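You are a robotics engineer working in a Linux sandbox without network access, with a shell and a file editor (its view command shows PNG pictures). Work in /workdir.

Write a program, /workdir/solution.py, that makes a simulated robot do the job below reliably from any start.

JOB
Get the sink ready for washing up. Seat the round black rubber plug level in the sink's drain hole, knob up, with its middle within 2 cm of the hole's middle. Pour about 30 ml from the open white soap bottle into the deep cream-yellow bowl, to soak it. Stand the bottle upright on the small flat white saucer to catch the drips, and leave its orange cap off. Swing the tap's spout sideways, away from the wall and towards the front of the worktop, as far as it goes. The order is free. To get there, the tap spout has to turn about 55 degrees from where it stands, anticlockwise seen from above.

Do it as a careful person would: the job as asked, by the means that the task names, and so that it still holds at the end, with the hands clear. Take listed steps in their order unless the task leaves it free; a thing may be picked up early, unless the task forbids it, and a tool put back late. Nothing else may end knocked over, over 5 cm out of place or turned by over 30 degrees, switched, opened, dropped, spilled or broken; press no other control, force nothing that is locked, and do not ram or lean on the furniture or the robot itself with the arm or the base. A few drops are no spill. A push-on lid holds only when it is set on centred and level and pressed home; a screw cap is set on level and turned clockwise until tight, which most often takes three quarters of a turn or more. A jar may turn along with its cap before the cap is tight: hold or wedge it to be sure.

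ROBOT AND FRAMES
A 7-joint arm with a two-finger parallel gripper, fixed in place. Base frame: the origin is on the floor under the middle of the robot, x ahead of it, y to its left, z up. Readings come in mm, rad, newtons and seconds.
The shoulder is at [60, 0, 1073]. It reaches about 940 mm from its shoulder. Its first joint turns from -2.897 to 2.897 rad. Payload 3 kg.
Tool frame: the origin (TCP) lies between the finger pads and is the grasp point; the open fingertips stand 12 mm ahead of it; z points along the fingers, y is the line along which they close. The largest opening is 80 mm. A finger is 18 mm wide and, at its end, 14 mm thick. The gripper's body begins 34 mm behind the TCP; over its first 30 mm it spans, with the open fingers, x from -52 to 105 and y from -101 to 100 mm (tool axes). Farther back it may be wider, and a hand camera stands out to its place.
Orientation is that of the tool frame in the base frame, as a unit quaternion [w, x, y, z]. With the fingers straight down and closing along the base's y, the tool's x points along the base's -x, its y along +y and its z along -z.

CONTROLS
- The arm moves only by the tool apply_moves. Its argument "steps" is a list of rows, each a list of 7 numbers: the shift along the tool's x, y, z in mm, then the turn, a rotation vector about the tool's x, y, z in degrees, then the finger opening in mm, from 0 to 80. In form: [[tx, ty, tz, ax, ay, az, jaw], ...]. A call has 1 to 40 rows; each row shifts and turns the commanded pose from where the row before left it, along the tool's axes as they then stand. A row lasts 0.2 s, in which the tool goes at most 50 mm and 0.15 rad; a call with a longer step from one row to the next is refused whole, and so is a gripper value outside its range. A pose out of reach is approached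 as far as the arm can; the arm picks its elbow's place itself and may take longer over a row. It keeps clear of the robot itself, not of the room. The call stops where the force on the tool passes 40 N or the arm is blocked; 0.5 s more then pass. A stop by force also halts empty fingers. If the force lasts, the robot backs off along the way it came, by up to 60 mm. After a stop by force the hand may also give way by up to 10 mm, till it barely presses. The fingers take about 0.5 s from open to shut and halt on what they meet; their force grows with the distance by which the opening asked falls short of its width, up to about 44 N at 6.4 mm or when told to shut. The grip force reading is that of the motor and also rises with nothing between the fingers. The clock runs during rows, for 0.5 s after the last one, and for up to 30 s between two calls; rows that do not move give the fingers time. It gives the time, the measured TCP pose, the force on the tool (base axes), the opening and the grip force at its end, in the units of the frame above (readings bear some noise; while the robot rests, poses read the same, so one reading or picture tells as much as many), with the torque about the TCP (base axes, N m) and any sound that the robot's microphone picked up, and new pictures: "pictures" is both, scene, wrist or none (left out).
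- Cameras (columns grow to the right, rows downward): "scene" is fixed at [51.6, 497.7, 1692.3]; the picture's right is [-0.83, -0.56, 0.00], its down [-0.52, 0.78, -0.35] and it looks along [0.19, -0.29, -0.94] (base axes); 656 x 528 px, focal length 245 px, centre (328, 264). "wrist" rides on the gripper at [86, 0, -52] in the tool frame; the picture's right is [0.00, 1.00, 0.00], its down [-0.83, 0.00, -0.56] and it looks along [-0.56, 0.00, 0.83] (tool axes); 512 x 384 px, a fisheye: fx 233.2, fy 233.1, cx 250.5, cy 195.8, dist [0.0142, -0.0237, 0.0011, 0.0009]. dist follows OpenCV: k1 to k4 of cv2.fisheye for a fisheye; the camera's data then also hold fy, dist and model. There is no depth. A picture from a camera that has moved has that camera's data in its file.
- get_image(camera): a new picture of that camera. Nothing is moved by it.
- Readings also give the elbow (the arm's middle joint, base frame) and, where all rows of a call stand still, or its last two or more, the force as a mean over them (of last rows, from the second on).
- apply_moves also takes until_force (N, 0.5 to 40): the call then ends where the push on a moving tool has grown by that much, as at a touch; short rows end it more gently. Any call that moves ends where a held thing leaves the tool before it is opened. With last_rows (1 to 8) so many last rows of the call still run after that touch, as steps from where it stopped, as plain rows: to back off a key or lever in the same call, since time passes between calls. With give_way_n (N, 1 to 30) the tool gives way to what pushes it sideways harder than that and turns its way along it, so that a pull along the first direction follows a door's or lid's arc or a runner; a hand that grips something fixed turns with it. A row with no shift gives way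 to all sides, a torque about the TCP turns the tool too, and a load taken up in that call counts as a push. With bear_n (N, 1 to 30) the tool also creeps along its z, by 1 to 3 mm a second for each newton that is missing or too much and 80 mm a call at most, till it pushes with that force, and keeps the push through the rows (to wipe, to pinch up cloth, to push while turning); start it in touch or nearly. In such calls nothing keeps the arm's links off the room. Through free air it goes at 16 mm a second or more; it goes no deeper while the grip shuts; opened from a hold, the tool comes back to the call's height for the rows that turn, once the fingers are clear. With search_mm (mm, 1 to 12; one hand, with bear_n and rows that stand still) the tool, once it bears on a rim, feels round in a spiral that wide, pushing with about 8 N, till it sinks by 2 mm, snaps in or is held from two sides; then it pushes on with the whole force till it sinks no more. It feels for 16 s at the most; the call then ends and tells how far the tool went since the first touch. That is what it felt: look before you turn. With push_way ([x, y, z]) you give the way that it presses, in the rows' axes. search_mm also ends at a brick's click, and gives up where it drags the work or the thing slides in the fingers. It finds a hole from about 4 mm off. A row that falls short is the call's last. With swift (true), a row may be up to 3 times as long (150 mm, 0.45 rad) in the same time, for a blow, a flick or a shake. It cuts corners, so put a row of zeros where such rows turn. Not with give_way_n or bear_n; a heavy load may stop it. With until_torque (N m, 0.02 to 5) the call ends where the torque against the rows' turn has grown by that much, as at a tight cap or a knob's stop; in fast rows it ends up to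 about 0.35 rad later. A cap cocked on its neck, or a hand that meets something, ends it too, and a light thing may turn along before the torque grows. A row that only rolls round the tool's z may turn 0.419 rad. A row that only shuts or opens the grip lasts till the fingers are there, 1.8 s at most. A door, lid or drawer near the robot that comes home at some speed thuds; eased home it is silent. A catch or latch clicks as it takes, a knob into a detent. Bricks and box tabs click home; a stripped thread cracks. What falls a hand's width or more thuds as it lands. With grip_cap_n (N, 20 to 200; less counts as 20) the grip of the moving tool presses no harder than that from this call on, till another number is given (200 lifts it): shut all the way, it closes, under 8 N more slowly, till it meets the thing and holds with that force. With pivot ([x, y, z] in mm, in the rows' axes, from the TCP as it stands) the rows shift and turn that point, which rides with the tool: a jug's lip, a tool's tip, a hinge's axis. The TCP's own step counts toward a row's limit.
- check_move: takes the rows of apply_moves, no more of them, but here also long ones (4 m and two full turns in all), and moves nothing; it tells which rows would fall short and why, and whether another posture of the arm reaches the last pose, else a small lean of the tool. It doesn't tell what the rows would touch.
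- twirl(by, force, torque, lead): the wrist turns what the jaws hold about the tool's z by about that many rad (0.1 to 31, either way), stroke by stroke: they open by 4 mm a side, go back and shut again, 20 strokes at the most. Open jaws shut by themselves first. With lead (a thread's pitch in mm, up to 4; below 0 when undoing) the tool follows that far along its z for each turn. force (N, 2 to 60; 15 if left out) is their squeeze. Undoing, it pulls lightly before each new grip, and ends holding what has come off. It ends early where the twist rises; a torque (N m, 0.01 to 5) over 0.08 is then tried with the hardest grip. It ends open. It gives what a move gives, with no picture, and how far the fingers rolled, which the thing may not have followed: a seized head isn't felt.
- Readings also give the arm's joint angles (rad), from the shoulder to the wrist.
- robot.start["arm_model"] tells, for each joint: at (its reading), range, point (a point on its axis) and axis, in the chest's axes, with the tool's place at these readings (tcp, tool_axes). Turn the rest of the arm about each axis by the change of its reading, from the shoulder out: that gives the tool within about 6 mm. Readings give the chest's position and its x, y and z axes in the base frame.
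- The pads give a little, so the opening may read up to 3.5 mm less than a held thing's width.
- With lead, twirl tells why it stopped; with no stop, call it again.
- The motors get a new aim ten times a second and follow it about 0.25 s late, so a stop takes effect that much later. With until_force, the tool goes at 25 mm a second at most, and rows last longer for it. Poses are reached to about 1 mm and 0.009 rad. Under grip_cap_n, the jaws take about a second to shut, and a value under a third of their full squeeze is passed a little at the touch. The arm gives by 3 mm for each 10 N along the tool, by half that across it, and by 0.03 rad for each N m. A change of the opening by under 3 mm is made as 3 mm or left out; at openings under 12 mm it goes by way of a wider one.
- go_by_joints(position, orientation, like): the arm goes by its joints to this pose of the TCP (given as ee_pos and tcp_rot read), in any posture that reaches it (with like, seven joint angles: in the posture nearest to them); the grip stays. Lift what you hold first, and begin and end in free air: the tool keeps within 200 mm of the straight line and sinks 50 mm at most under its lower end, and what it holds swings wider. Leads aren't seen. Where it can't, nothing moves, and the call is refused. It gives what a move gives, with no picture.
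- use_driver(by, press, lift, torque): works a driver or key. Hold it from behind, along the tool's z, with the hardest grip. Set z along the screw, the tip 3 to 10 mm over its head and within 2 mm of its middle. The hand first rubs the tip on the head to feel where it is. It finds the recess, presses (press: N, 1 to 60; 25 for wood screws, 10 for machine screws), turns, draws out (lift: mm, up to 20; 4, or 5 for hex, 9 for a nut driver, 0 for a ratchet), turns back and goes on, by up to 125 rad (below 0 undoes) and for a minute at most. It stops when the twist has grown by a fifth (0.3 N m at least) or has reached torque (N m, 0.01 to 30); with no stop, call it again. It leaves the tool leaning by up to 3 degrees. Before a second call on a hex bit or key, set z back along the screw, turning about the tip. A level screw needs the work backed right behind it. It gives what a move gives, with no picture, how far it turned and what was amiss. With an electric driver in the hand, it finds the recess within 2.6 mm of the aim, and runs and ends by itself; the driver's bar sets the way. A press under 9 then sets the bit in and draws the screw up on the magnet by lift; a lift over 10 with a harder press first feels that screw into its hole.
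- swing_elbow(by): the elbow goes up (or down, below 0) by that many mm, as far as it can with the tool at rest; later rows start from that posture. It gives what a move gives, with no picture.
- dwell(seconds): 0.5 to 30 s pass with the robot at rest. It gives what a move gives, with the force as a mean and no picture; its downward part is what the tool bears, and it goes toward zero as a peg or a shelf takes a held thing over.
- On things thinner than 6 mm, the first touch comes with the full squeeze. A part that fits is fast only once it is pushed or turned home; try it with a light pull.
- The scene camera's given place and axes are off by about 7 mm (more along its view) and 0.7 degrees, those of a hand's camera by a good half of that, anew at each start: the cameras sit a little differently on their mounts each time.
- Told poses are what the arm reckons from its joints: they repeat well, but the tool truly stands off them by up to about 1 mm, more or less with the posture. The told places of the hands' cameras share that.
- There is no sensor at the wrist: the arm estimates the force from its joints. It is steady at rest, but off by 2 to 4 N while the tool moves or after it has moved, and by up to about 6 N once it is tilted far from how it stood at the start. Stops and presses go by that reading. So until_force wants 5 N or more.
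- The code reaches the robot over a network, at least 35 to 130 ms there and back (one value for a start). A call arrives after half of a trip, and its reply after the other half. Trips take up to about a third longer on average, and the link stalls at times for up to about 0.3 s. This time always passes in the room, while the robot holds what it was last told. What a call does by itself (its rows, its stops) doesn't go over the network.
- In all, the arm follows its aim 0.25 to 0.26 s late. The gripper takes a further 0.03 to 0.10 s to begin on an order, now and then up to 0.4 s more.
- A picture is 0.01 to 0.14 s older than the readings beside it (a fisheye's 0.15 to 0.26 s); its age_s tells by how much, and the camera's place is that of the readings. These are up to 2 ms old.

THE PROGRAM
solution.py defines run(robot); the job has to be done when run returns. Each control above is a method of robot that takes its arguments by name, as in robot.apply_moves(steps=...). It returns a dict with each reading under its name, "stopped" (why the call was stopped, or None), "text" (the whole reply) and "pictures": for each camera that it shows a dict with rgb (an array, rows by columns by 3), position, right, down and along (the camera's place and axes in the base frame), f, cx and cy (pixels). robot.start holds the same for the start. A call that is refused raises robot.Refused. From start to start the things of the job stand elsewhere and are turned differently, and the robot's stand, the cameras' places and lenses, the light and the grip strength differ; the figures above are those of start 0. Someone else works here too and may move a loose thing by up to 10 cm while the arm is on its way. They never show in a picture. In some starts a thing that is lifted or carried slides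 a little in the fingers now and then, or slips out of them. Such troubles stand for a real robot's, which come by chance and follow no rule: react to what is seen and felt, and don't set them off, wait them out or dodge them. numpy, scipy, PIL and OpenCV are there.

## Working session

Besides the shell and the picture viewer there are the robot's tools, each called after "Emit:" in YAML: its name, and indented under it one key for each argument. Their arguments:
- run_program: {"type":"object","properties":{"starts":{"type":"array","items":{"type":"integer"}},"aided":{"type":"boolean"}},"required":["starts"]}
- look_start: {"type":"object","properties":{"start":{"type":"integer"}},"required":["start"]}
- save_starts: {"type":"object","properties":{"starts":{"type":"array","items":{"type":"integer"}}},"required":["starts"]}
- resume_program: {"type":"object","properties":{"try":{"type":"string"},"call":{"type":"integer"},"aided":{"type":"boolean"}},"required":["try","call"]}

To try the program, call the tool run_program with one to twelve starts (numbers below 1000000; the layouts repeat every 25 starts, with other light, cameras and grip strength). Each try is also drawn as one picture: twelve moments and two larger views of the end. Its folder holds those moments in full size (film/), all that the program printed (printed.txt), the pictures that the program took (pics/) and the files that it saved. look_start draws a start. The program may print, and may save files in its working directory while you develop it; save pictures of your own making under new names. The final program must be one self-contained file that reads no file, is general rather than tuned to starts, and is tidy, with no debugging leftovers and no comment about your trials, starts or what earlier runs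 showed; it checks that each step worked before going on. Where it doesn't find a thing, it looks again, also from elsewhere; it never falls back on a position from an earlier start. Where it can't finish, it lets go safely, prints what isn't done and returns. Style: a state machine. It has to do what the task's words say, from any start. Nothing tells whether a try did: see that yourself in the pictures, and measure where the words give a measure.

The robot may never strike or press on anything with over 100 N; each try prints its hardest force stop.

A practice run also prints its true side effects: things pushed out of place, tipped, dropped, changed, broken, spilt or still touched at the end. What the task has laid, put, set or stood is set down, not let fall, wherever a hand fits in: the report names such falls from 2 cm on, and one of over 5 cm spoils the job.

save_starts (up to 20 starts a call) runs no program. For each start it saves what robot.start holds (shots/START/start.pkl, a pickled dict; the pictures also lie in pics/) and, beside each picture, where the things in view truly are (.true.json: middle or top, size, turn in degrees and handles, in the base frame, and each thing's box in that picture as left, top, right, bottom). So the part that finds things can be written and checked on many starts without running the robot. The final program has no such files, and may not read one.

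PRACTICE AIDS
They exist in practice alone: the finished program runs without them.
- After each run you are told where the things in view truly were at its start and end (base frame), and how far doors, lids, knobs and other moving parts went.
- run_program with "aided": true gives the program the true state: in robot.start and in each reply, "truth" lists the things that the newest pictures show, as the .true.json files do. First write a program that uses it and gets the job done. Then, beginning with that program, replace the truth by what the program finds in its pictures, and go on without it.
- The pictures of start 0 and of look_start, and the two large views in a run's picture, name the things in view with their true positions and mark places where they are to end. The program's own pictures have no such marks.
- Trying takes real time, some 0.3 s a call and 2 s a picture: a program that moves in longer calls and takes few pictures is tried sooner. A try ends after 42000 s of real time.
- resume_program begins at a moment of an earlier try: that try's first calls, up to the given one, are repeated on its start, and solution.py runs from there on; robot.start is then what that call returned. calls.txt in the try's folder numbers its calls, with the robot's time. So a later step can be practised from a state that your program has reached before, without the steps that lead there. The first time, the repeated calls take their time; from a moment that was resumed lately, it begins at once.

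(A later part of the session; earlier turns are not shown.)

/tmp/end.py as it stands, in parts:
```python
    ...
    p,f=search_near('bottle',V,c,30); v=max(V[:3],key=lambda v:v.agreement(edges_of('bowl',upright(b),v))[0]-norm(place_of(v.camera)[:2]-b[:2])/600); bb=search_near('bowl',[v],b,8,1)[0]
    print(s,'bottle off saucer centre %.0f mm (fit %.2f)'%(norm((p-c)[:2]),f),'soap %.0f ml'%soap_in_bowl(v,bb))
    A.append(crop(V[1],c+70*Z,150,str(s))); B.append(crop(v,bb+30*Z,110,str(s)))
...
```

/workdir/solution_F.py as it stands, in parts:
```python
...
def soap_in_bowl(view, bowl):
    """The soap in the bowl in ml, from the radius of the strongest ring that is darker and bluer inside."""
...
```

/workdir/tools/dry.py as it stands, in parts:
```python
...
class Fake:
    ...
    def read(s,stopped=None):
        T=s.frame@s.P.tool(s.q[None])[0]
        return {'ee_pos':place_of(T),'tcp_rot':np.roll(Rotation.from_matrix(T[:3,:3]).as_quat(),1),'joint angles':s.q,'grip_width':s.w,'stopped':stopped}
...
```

Emit:
run_program:
  starts: [148,149,150,151,152,153,154,155,156,157,158,159]

```text
start 148: the program ran to its end; ended at 371 s after 265 calls; force stops 0; side effects: none; picture: runs/043_start148/film.png
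truly, at the start (base frame, mm): sink plug middle [455.0, 274.0, 915.0], turned -178.0 degrees; kitchen sink bowl top [294.0, 537.0, 749.0], turned -135.0 degrees; dish soap bottle middle [695.0, 384.0, 996.0], turned -127.0 degrees; yellow cereal bowl middle [575.0, 146.0, 932.0], turned 123.0 degrees; saucer middle [745.0, 48.0, 912.0], turned -82.0 degrees; tap spout middle [465.0, 537.0, 1085.0], turned to 20.0 degrees (shut -10.0, open 75.0); kitchen tap lever middle [536.0, 466.0, 1000.0], turned to -0.0 degrees (shut 0.0, open 28.0)
truly, at the end (base frame, mm): sink plug middle [294.0, 538.0, 777.0], turned -171.0 degrees; kitchen sink bowl top [294.0, 537.0, 749.0], turned -135.0 degrees; dish soap bottle middle [745.0, 51.0, 1002.0], turned -150.0 degrees; yellow cereal bowl middle [575.0, 146.0, 932.0], turned 123.0 degrees; saucer middle [745.0, 48.0, 912.0], turned -82.0 degrees; tap spout middle [498.0, 474.0, 1085.0], turned to 75.0 degrees (shut -10.0, open 75.0); kitchen tap lever middle [536.0, 466.0, 1000.0], turned to -0.0 degrees (shut 0.0, open 28.0); lid middle [750.0, 283.0, 910.0], turned -135.0 degrees
truly, parts that move: tap spout turns from -10 (shut) to 75 (open) degrees: 20 at the start, 20 to 75 on the way, 75 at the end; kitchen tap lever turns from 0 (shut) to 28 (open) degrees: -0 at the start, -0 to -0 on the way, -0 at the end; kettle lid turns from 0 (shut) to 80 (open) degrees: -0 at the start, -0 to -0 on the way, -0 at the end; kettle switch turns from 0 (shut) to 14 (open) degrees: 0 at the start, 0 to 0 on the way, 0 at the end
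grasp: the bottle has slid down in the fingers
Poured about 30 ml.
All done.

start 149: the program ran to its end; ended at 334 s after 238 calls; force stops 0; side effects: none; picture: runs/043_start149/film.png
truly, at the start (base frame, mm): sink plug middle [407.0, 307.0, 915.0], turned 176.0 degrees; kitchen sink bowl top [223.0, 608.0, 749.0], turned -135.0 degrees; dish soap bottle middle [585.0, 453.0, 996.0], turned -120.0 degrees; yellow cereal bowl middle [576.0, 274.0, 932.0], turned -124.0 degrees; saucer middle [733.0, -123.0, 912.0], turned 147.0 degrees; tap spout middle [395.0, 608.0, 1085.0], turned to 20.0 degrees (shut -10.0, open 75.0)
truly, at the end (base frame, mm): sink plug middle [223.0, 608.0, 777.0], turned -75.0 degrees; kitchen sink bowl top [223.0, 608.0, 749.0], turned -135.0 degrees; dish soap bottle middle [730.0, -123.0, 1002.0], turned -168.0 degrees; yellow cereal bowl middle [576.0, 274.0, 932.0], turned -123.0 degrees; saucer middle [733.0, -123.0, 912.0], turned 147.0 degrees; tap spout middle [427.0, 545.0, 1085.0], turned to 75.0 degrees (shut -10.0, open 75.0); kitchen tap lever middle [465.0, 537.0, 1000.0], turned to -0.0 degrees (shut 0.0, open 28.0); lid middle [679.0, 354.0, 910.0], turned -135.0 degrees
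truly, parts that move: tap spout turns from -10 (shut) to 75 (open) degrees: 20 at the start, 20 to 75 on the way, 75 at the end; kitchen tap lever turns from 0 (shut) to 28 (open) degrees: -0 at the start, -0 to -0 on the way, -0 at the end; kettle lid turns from 0 (shut) to 80 (open) degrees: -0 at the start, -0 to -0 on the way, -0 at the end; kettle switch turns from 0 (shut) to 14 (open) degrees: 0 at the start, 0 to 0 on the way, 0 at the end
Poured about 33 ml.
All done.

start 150: the program ran to its end; ended at 395 s after 274 calls; force stops 0; side effects: none; picture: runs/043_start150/film.png
truly, at the start (base frame, mm): sink plug middle [419.0, 446.0, 915.0], turned -13.0 degrees; kitchen sink bowl top [223.0, 608.0, 749.0], turned -135.0 degrees; dish soap bottle middle [552.0, 311.0, 996.0], turned 132.0 degrees; yellow cereal bowl middle [442.0, 234.0, 932.0], turned -136.0 degrees; saucer middle [722.0, 33.0, 912.0], turned -152.0 degrees; tap spout middle [395.0, 608.0, 1085.0], turned to 20.0 degrees (shut -10.0, open 75.0); kitchen tap lever middle [465.0, 537.0, 1000.0], turned to -0.0 degrees (shut 0.0, open 28.0)
truly, at the end (base frame, mm): sink plug middle [223.0, 609.0, 776.0], turned 47.0 degrees; kitchen sink bowl top [223.0, 608.0, 749.0], turned -135.0 degrees; dish soap bottle middle [720.0, 40.0, 1002.0], turned 90.0 degrees; yellow cereal bowl middle [442.0, 234.0, 932.0], turned -136.0 degrees; saucer middle [722.0, 33.0, 912.0], turned -152.0 degrees; tap spout middle [427.0, 545.0, 1085.0], turned to 75.0 degrees (shut -10.0, open 75.0); kitchen tap lever middle [465.0, 537.0, 1000.0], turned to -0.0 degrees (shut 0.0, open 28.0); lid middle [679.0, 354.0, 910.0], turned -135.0 degrees
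truly, parts that move: tap spout turns from -10 (shut) to 75 (open) degrees: 20 at the start, 19.5 to 75 on the way, 75 at the end; kitchen tap lever turns from 0 (shut) to 28 (open) degrees: -0 at the start, -0 to -0 on the way, -0 at the end; kettle lid turns from 0 (shut) to 80 (open) degrees: -0 at the start, -0 to -0 on the way, -0 at the end; kettle switch turns from 0 (shut) to 14 (open) degrees: 0 at the start, 0 to 0 on the way, 0 at the end; dishwasher program dial turns from 0 (shut) to 240 (open) degrees: 0 at the start, 0 to 0 on the way, 0 at the end; hob power key slides from 0 (shut) to 2 (open) mm: -0 at the start, -0 to -0 on the way, -0 at the end; sink cupboard door turns from 0 (shut) to 95 (open) degrees: 0 at the start, 0 to 0 on the way, 0 at the end
grasp: the bottle has slid down in the fingers
Poured about 30 ml.
All done.

start 151: the program ran to its end; ended at 342 s after 245 calls; force stops 0; side effects: none; picture: runs/043_start151/film.png
truly, at the start (base frame, mm): sink plug middle [335.0, 324.0, 915.0], turned -60.0 degrees; kitchen sink bowl top [223.0, 608.0, 749.0], turned -135.0 degrees; dish soap bottle middle [550.0, 484.0, 996.0], turned 104.0 degrees; yellow cereal bowl middle [478.0, 192.0, 932.0], turned -106.0 degrees; saucer middle [629.0, -33.0, 912.0], turned -154.0 degrees; tap spout middle [395.0, 608.0, 1085.0], turned to 20.0 degrees (shut -10.0, open 75.0)
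truly, at the end (base frame, mm): sink plug middle [224.0, 608.0, 776.0], turned -39.0 degrees; kitchen sink bowl top [223.0, 608.0, 749.0], turned -135.0 degrees; dish soap bottle middle [626.0, -34.0, 1002.0], turned 73.0 degrees; yellow cereal bowl middle [478.0, 192.0, 932.0], turned -106.0 degrees; saucer middle [629.0, -33.0, 912.0], turned -154.0 degrees; tap spout middle [427.0, 545.0, 1085.0], turned to 75.0 degrees (shut -10.0, open 75.0); kitchen tap lever middle [465.0, 537.0, 1000.0], turned to -0.0 degrees (shut 0.0, open 28.0); lid middle [679.0, 354.0, 910.0], turned -135.0 degrees
truly, parts that move: tap spout turns from -10 (shut) to 75 (open) degrees: 20 at the start, 19.8 to 75 on the way, 75 at the end; kitchen tap lever turns from 0 (shut) to 28 (open) degrees: -0 at the start, -0 to -0 on the way, -0 at the end; kettle lid turns from 0 (shut) to 80 (open) degrees: -0 at the start, -0 to -0 on the way, -0 at the end; dishwasher program dial turns from 0 (shut) to 240 (open) degrees: 0 at the start, 0 to 0 on the way, 0 at the end; dishwasher start button slides from 0 (shut) to 2 (open) mm: -0 at the start, -0 to -0 on the way, -0 at the end; kettle switch turns from 0 (shut) to 14 (open) degrees: 0 at the start, 0 to 0 on the way, 0 at the end; hob power key slides from 0 (shut) to 2 (open) mm: -0 at the start, -0 to -0 on the way, -0 at the end; sink cupboard door turns from 0 (shut) to 95 (open) degrees: 0 at the start, 0 to 0 on the way, 0 at the end
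Poured about 29 ml.
Once more: the plug has been moved.
All done.

start 152: the program ran to its end; ended at 333 s after 249 calls; force stops 0; side effects: none; picture: runs/043_start152/film.png
truly, at the start (base frame, mm): sink plug middle [432.0, 533.0, 915.0], turned 61.0 degrees; kitchen sink bowl top [223.0, 679.0, 749.0], turned -135.0 degrees; dish soap bottle middle [573.0, 521.0, 996.0], turned 51.0 degrees; yellow cereal bowl middle [431.0, 303.0, 932.0], turned 162.0 degrees; saucer middle [669.0, 33.0, 912.0], turned 152.0 degrees; tap spout middle [395.0, 678.0, 1085.0], turned to 20.0 degrees (shut -10.0, open 75.0)
truly, at the end (base frame, mm): sink plug middle [223.0, 680.0, 776.0], turned 93.0 degrees; kitchen sink bowl top [223.0, 679.0, 749.0], turned -135.0 degrees; dish soap bottle middle [664.0, 41.0, 1002.0], turned 30.0 degrees; yellow cereal bowl middle [431.0, 303.0, 932.0], turned 162.0 degrees; saucer middle [669.0, 33.0, 912.0], turned 152.0 degrees; tap spout middle [427.0, 615.0, 1085.0], turned to 75.0 degrees (shut -10.0, open 75.0); kitchen tap lever middle [465.0, 607.0, 1000.0], turned to -0.0 degrees (shut 0.0, open 28.0); lid middle [679.0, 424.0, 910.0], turned -135.0 degrees
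truly, parts that move: tap spout turns from -10 (shut) to 75 (open) degrees: 20 at the start, 19.1 to 75 on the way, 75 at the end; kitchen tap lever turns from 0 (shut) to 28 (open) degrees: -0 at the start, -0 to -0 on the way, -0 at the end; kettle lid turns from 0 (shut) to 80 (open) degrees: -0 at the start, -0 to -0 on the way, -0 at the end; kettle switch turns from 0 (shut) to 14 (open) degrees: 0 at the start, 0 to 0 on the way, 0 at the end; sink cupboard door turns from 0 (shut) to 95 (open) degrees: 0 at the start, 0 to 0 on the way, 0 at the end
Poured about 31 ml.
Once more: the plug has been moved.
All done.

start 153: the program ran to its end; ended at 308 s after 222 calls; force stops 0; side effects: none; picture: runs/043_start153/film.png
truly, at the start (base frame, mm): sink plug middle [559.0, -175.0, 915.0], turned -135.0 degrees; kitchen sink bowl top [638.0, 122.0, 749.0], turned 180.0 degrees; dish soap bottle middle [693.0, -360.0, 996.0], turned -51.0 degrees; yellow cereal bowl middle [550.0, -370.0, 932.0], turned 180.0 degrees; saucer middle [516.0, -793.0, 912.0], turned -122.0 degrees; tap spout middle [759.0, 0.0, 1085.0], turned to 20.0 degrees (shut -10.0, open 75.0)
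truly, at the end (base frame, mm): sink plug middle [638.0, 122.0, 776.0], turned 135.0 degrees; kitchen sink bowl top [638.0, 122.0, 749.0], turned 180.0 degrees; dish soap bottle middle [519.0, -792.0, 1002.0], turned -74.0 degrees; yellow cereal bowl middle [550.0, -370.0, 932.0], turned 180.0 degrees; saucer middle [516.0, -793.0, 912.0], turned -122.0 degrees; tap spout middle [737.0, -67.0, 1085.0], turned to 75.0 degrees (shut -10.0, open 75.0); kitchen tap lever middle [758.0, -100.0, 1000.0], turned to -0.0 degrees (shut 0.0, open 28.0); lid middle [780.0, -380.0, 910.0], turned 180.0 degrees
truly, parts that move: tap spout turns from -10 (shut) to 75 (open) degrees: 20 at the start, 19.8 to 75 on the way, 75 at the end; kitchen tap lever turns from 0 (shut) to 28 (open) degrees: -0 at the start, -0 to -0 on the way, -0 at the end; kettle lid turns from 0 (shut) to 80 (open) degrees: -0 at the start, -0 to -0 on the way, -0 at the end; kettle switch turns from 0 (shut) to 14 (open) degrees: 0 at the start, 0 to 0 on the way, 0 at the end; hob power key slides from 0 (shut) to 2 (open) mm: -0 at the start, -0 to -0 on the way, -0 at the end; hob minus key slides from 0 (shut) to 2 (open) mm: -0 at the start, -0 to -0 on the way, -0 at the end; sink cupboard door turns from 0 (shut) to 95 (open) degrees: 0 at the start, 0 to 0 on the way, 0 at the end
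Poured about 30 ml.
All done.

start 154: the program ran to its end; ended at 512 s after 372 calls; force stops 0; side effects: none; picture: runs/043_start154/film.png
truly, at the start (base frame, mm): sink plug middle [477.0, 312.0, 915.0], turned 142.0 degrees; kitchen sink bowl top [223.0, 537.0, 749.0], turned -135.0 degrees; dish soap bottle middle [515.0, 461.0, 996.0], turned 164.0 degrees; yellow cereal bowl middle [523.0, 122.0, 932.0], turned -176.0 degrees; saucer middle [797.0, -26.0, 912.0], turned -132.0 degrees; tap spout middle [395.0, 537.0, 1085.0], turned to 20.0 degrees (shut -10.0, open 75.0); kitchen tap lever middle [465.0, 466.0, 1000.0], turned to -0.0 degrees (shut 0.0, open 28.0); sink wall cupboard flap middle [265.0, 526.0, 1719.0], turned to 0.0 degrees (shut 0.0, open 88.0)
truly, at the end (base frame, mm): sink plug middle [223.0, 538.0, 777.0], turned 71.0 degrees; kitchen sink bowl top [223.0, 537.0, 749.0], turned -135.0 degrees; dish soap bottle middle [797.0, -17.0, 1002.0], turned 90.0 degrees; yellow cereal bowl middle [523.0, 122.0, 932.0], turned -176.0 degrees; saucer middle [797.0, -26.0, 912.0], turned -132.0 degrees; tap spout middle [427.0, 474.0, 1085.0], turned to 75.0 degrees (shut -10.0, open 75.0); kitchen tap lever middle [465.0, 466.0, 1000.0], turned to -0.0 degrees (shut 0.0, open 28.0); lid middle [679.0, 283.0, 910.0], turned -135.0 degrees
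truly, parts that move: tap spout turns from -10 (shut) to 75 (open) degrees: 20 at the start, 18.2 to 75 on the way, 75 at the end; kitchen tap lever turns from 0 (shut) to 28 (open) degrees: -0 at the start, -0 to -0 on the way, -0 at the end; sink wall cupboard flap turns from 0 (shut) to 88 (open) degrees: 0 at the start, 0 to 0 on the way, 0 at the end; kettle lid turns from 0 (shut) to 80 (open) degrees: -0 at the start, -0 to -0 on the way, -0 at the end; kettle switch turns from 0 (shut) to 14 (open) degrees: 0 at the start, 0 to 0 on the way, 0 at the end; dishwasher program dial turns from 0 (shut) to 240 (open) degrees: 0 at the start, 0 to 0 on the way, 0 at the end; sink cupboard door turns from 0 (shut) to 95 (open) degrees: 0 at the start, 0 to 0 on the way, 0 at the end
move_clear: stopped in row 11: the held thing left the tool; the commanded pose is now the measured one
pour: stopped in row 7: the held thing left the tool; the commanded pose is now the measured one
Poured about 28 ml.
Once more: the plug has been moved.
All done.

start 155: the program ran to its end; ended at 314 s after 227 calls; force stops 0; side effects: none; picture: runs/043_start155/film.png
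truly, at the start (base frame, mm): sink plug middle [242.0, 533.0, 915.0], turned 33.0 degrees; kitchen sink bowl top [82.0, 750.0, 749.0], turned -135.0 degrees; dish soap bottle middle [483.0, 538.0, 996.0], turned 41.0 degrees; yellow cereal bowl middle [397.0, 368.0, 932.0], turned 123.0 degrees; saucer middle [610.0, 103.0, 912.0], turned -162.0 degrees; tap spout middle [253.0, 749.0, 1085.0], turned to 20.0 degrees (shut -10.0, open 75.0)
truly, at the end (base frame, mm): sink plug middle [82.0, 750.0, 777.0], turned -28.0 degrees; kitchen sink bowl top [82.0, 750.0, 749.0], turned -135.0 degrees; yellow cereal bowl middle [397.0, 368.0, 932.0], turned 123.0 degrees; tap spout middle [286.0, 686.0, 1085.0], turned to 75.0 degrees (shut -10.0, open 75.0); kitchen tap lever middle [324.0, 678.0, 1000.0], turned to -0.0 degrees (shut 0.0, open 28.0); lid middle [537.0, 495.0, 910.0], turned -135.0 degrees
truly, parts that move: tap spout turns from -10 (shut) to 75 (open) degrees: 20 at the start, 18.4 to 75 on the way, 75 at the end; kitchen tap lever turns from 0 (shut) to 28 (open) degrees: -0 at the start, -0 to -0 on the way, -0 at the end; kettle lid turns from 0 (shut) to 80 (open) degrees: -0 at the start, -0 to -0 on the way, -0 at the end; kettle switch turns from 0 (shut) to 14 (open) degrees: 0 at the start, 0 to 0 on the way, 0 at the end
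Poured about 32 ml.
All done.

start 156: the program ran to its end; ended at 307 s after 223 calls; force stops 0; side effects: none; picture: runs/043_start156/film.png
truly, at the start (base frame, mm): sink plug middle [606.0, 42.0, 915.0], turned -22.0 degrees; kitchen sink bowl top [588.0, 372.0, 749.0], turned 180.0 degrees; dish soap bottle middle [729.0, 47.0, 996.0], turned 129.0 degrees; yellow cereal bowl middle [598.0, -116.0, 932.0], turned -57.0 degrees; saucer middle [577.0, -538.0, 912.0], turned -71.0 degrees; tap spout middle [709.0, 250.0, 1085.0], turned to 20.0 degrees (shut -10.0, open 75.0)
truly, at the end (base frame, mm): sink plug middle [588.0, 370.0, 776.0], turned -112.0 degrees; kitchen sink bowl top [588.0, 372.0, 749.0], turned 180.0 degrees; yellow cereal bowl middle [598.0, -116.0, 932.0], turned -57.0 degrees; tap spout middle [687.0, 183.0, 1085.0], turned to 75.0 degrees (shut -10.0, open 75.0); kitchen tap lever middle [709.0, 150.0, 1000.0], turned to -0.0 degrees (shut 0.0, open 28.0); lid middle [730.0, -130.0, 910.0], turned 180.0 degrees
truly, parts that move: tap spout turns from -10 (shut) to 75 (open) degrees: 20 at the start, 19.9 to 75 on the way, 75 at the end; kitchen tap lever turns from 0 (shut) to 28 (open) degrees: -0 at the start, -0 to -0 on the way, -0 at the end; kettle lid turns from 0 (shut) to 80 (open) degrees: -0 at the start, -0 to -0 on the way, -0 at the end; kettle switch turns from 0 (shut) to 14 (open) degrees: 0 at the start, 0 to 0 on the way, 0 at the end
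Poured about 28 ml.
All done.

start 157: the program ran to its end; ended at 306 s after 223 calls; force stops 0; side effects: none; picture: runs/043_start157/film.png
truly, at the start (base frame, mm): sink plug middle [318.0, -496.0, 915.0], turned 149.0 degrees; kitchen sink bowl top [608.0, -436.0, 749.0], turned 135.0 degrees; dish soap bottle middle [400.0, -806.0, 996.0], turned 116.0 degrees; yellow cereal bowl middle [205.0, -745.0, 932.0], turned -125.0 degrees; saucer middle [61.0, -919.0, 912.0], turned 15.0 degrees; tap spout middle [608.0, -607.0, 1085.0], turned to 20.0 degrees (shut -10.0, open 75.0)
truly, at the end (base frame, mm): sink plug middle [609.0, -436.0, 776.0], turned 104.0 degrees; kitchen sink bowl top [608.0, -436.0, 749.0], turned 135.0 degrees; dish soap bottle middle [58.0, -917.0, 1002.0], turned 87.0 degrees; yellow cereal bowl middle [205.0, -745.0, 932.0], turned -125.0 degrees; saucer middle [61.0, -919.0, 912.0], turned 15.0 degrees; tap spout middle [545.0, -640.0, 1085.0], turned to 75.0 degrees (shut -10.0, open 75.0); kitchen tap lever middle [537.0, -678.0, 1000.0], turned to -0.0 degrees (shut 0.0, open 28.0); lid middle [354.0, -891.0, 910.0], turned 135.0 degrees
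truly, parts that move: tap spout turns from -10 (shut) to 75 (open) degrees: 20 at the start, 19.4 to 75 on the way, 75 at the end; kitchen tap lever turns from 0 (shut) to 28 (open) degrees: -0 at the start, -0 to -0 on the way, -0 at the end; kettle lid turns from 0 (shut) to 80 (open) degrees: -0 at the start, -0 to -0 on the way, -0 at the end; kettle switch turns from 0 (shut) to 14 (open) degrees: 0 at the start, 0 to 0 on the way, 0 at the end; sink cupboard door turns from 0 (shut) to 95 (open) degrees: 0 at the start, 0 to 0 on the way, 0 at the end
Poured about 28 ml.
All done.

start 158: the program ran to its end; ended at 373 s after 283 calls; force stops 0; side effects: none; picture: runs/043_start158/film.png
truly, at the start (base frame, mm): sink plug middle [660.0, 424.0, 915.0], turned -76.0 degrees; kitchen sink bowl top [436.0, 537.0, 749.0], turned -135.0 degrees; dish soap bottle middle [759.0, 316.0, 996.0], turned -5.0 degrees; yellow cereal bowl middle [645.0, 231.0, 932.0], turned 48.0 degrees; saucer middle [831.0, -4.0, 912.0], turned 131.0 degrees; tap spout middle [607.0, 537.0, 1085.0], turned to 20.0 degrees (shut -10.0, open 75.0); sink wall cupboard flap middle [477.0, 526.0, 1719.0], turned to 0.0 degrees (shut 0.0, open 88.0)
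truly, at the end (base frame, mm): sink plug middle [434.0, 537.0, 776.0], turned -82.0 degrees; kitchen sink bowl top [436.0, 537.0, 749.0], turned -135.0 degrees; dish soap bottle middle [829.0, 5.0, 1002.0], turned -30.0 degrees; yellow cereal bowl middle [645.0, 231.0, 932.0], turned 48.0 degrees; saucer middle [831.0, -4.0, 912.0], turned 131.0 degrees; tap spout middle [640.0, 474.0, 1085.0], turned to 75.0 degrees (shut -10.0, open 75.0); kitchen tap lever middle [678.0, 466.0, 1000.0], turned to -0.0 degrees (shut 0.0, open 28.0); lid middle [891.0, 283.0, 910.0], turned -135.0 degrees
truly, parts that move: tap spout turns from -10 (shut) to 75 (open) degrees: 20 at the start, 20 to 75 on the way, 75 at the end; sink wall cupboard flap turns from 0 (shut) to 88 (open) degrees: 0 at the start, 0 to 0 on the way, 0 at the end; kitchen tap lever turns from 0 (shut) to 28 (open) degrees: -0 at the start, -0 to -0 on the way, -0 at the end; kettle lid turns from 0 (shut) to 80 (open) degrees: -0 at the start, -0 to -0 on the way, -0 at the end; kettle switch turns from 0 (shut) to 14 (open) degrees: 0 at the start, 0 to 0 on the way, 0 at the end
Poured about 30 ml.
Once more: the plug has been moved.
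All done.

start 159: the program ran to its end; ended at 289 s after 222 calls; force stops 0; side effects: none; picture: runs/043_start159/film.png
truly, at the start (base frame, mm): sink plug middle [495.0, -288.0, 915.0], turned 162.0 degrees; kitchen sink bowl top [638.0, 72.0, 749.0], turned -180.0 degrees; dish soap bottle middle [564.0, -175.0, 996.0], turned 46.0 degrees; yellow cereal bowl middle [641.0, -423.0, 932.0], turned -176.0 degrees; saucer middle [483.0, -781.0, 912.0], turned -63.0 degrees; tap spout middle [759.0, -49.0, 1085.0], turned to 20.0 degrees (shut -10.0, open 75.0); sink wall cupboard flap middle [659.0, 34.0, 1719.0], turned to 0.0 degrees (shut 0.0, open 88.0)
truly, at the end (base frame, mm): sink plug middle [639.0, 72.0, 776.0], turned 117.0 degrees; kitchen sink bowl top [638.0, 72.0, 749.0], turned -180.0 degrees; dish soap bottle middle [484.0, -785.0, 1002.0], turned -59.0 degrees; yellow cereal bowl middle [641.0, -423.0, 932.0], turned -176.0 degrees; saucer middle [483.0, -781.0, 912.0], turned -63.0 degrees; tap spout middle [737.0, -117.0, 1085.0], turned to 75.0 degrees (shut -10.0, open 75.0); kitchen tap lever middle [758.0, -150.0, 1000.0], turned to -0.0 degrees (shut 0.0, open 28.0); lid middle [780.0, -430.0, 910.0], turned -180.0 degrees
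truly, parts that move: tap spout turns from -10 (shut) to 75 (open) degrees: 20 at the start, 20 to 75 on the way, 75 at the end; sink wall cupboard flap turns from 0 (shut) to 88 (open) degrees: 0 at the start, 0 to 0 on the way, 0 at the end; kitchen tap lever turns from 0 (shut) to 28 (open) degrees: -0 at the start, -0 to -0 on the way, -0 at the end; kettle lid turns from 0 (shut) to 80 (open) degrees: -0 at the start, -0 to -0 on the way, -0 at the end; kettle switch turns from 0 (shut) to 14 (open) degrees: 0 at the start, 0 to 0 on the way, 0 at the end; hob power key slides from 0 (shut) to 2 (open) mm: -0 at the start, -0 to -0 on the way, -0 at the end; hob minus key slides from 0 (shut) to 2 (open) mm: -0 at the start, -0 to -0 on the way, -0 at the end; dishwasher program dial turns from 0 (shut) to 240 (open) degrees: 0 at the start, 0 to 0 on the way, 0 at the end
Poured about 28 ml.
All done.
```

```bash
cd /workdir && export OMP_NUM_THREADS=1 OPENBLAS_NUM_THREADS=1; python - <<'P'
import re
s=open('/tmp/end.py').read()
S="S={148:((294,537),-135,(575,146),(745,48)),149:((223,608),-135,(576,274),(733,-123)),150:((223,608),-135,(442,234),(722,33)),151:((223,608),-135,(478,192),(629,-33)),152:((223,679),-135,(431,303),(669,33)),153:((638,122),180,(550,-370),(516,-793)),154:((223,537),-135,(523,122),(797,-26)),155:((82,750),-135,(397,368),(610,103)),156:((588,372),180,(598,-116),(577,-538)),157:((608,-436),135,(205,-745),(61,-919)),158:((436,537),-135,(645,231),(831,-4)),159:((638,72),180,(641,-423),(483,-781))}"
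s=re.sub(r'^S=\{.*$',S,s,flags=re.M).replace('041_','043_').replace(",'soap %.0f ml'%soap_in_bowl(v,bb)","")
exec(s)
P
cmp solution.py solution_F.py && echo final-in-place
```

```text
148 bottle off saucer centre 2 mm (fit 0.42)
149 bottle off saucer centre 5 mm (fit 0.42)
150 bottle off saucer centre 9 mm (fit 0.56)
151 bottle off saucer centre 4 mm (fit 0.57)
152 bottle off saucer centre 11 mm (fit 0.44)
153 bottle off saucer centre 4 mm (fit 0.40)
154 bottle off saucer centre 11 mm (fit 0.53)
155 bottle off saucer centre 4 mm (fit 0.41)
156 bottle off saucer centre 2 mm (fit 0.26)
157 bottle off saucer centre 7 mm (fit 0.37)
158 bottle off saucer centre 10 mm (fit 0.43)
159 bottle off saucer centre 6 mm (fit 0.43)
final-in-place
```

View /workdir/view/a.png

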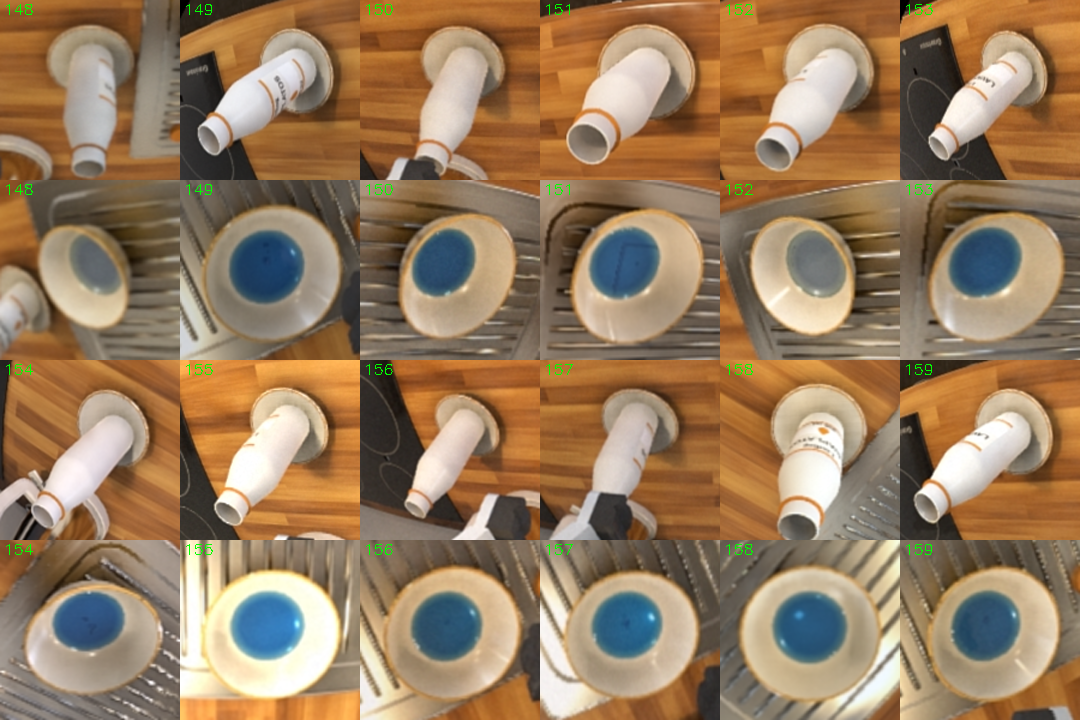

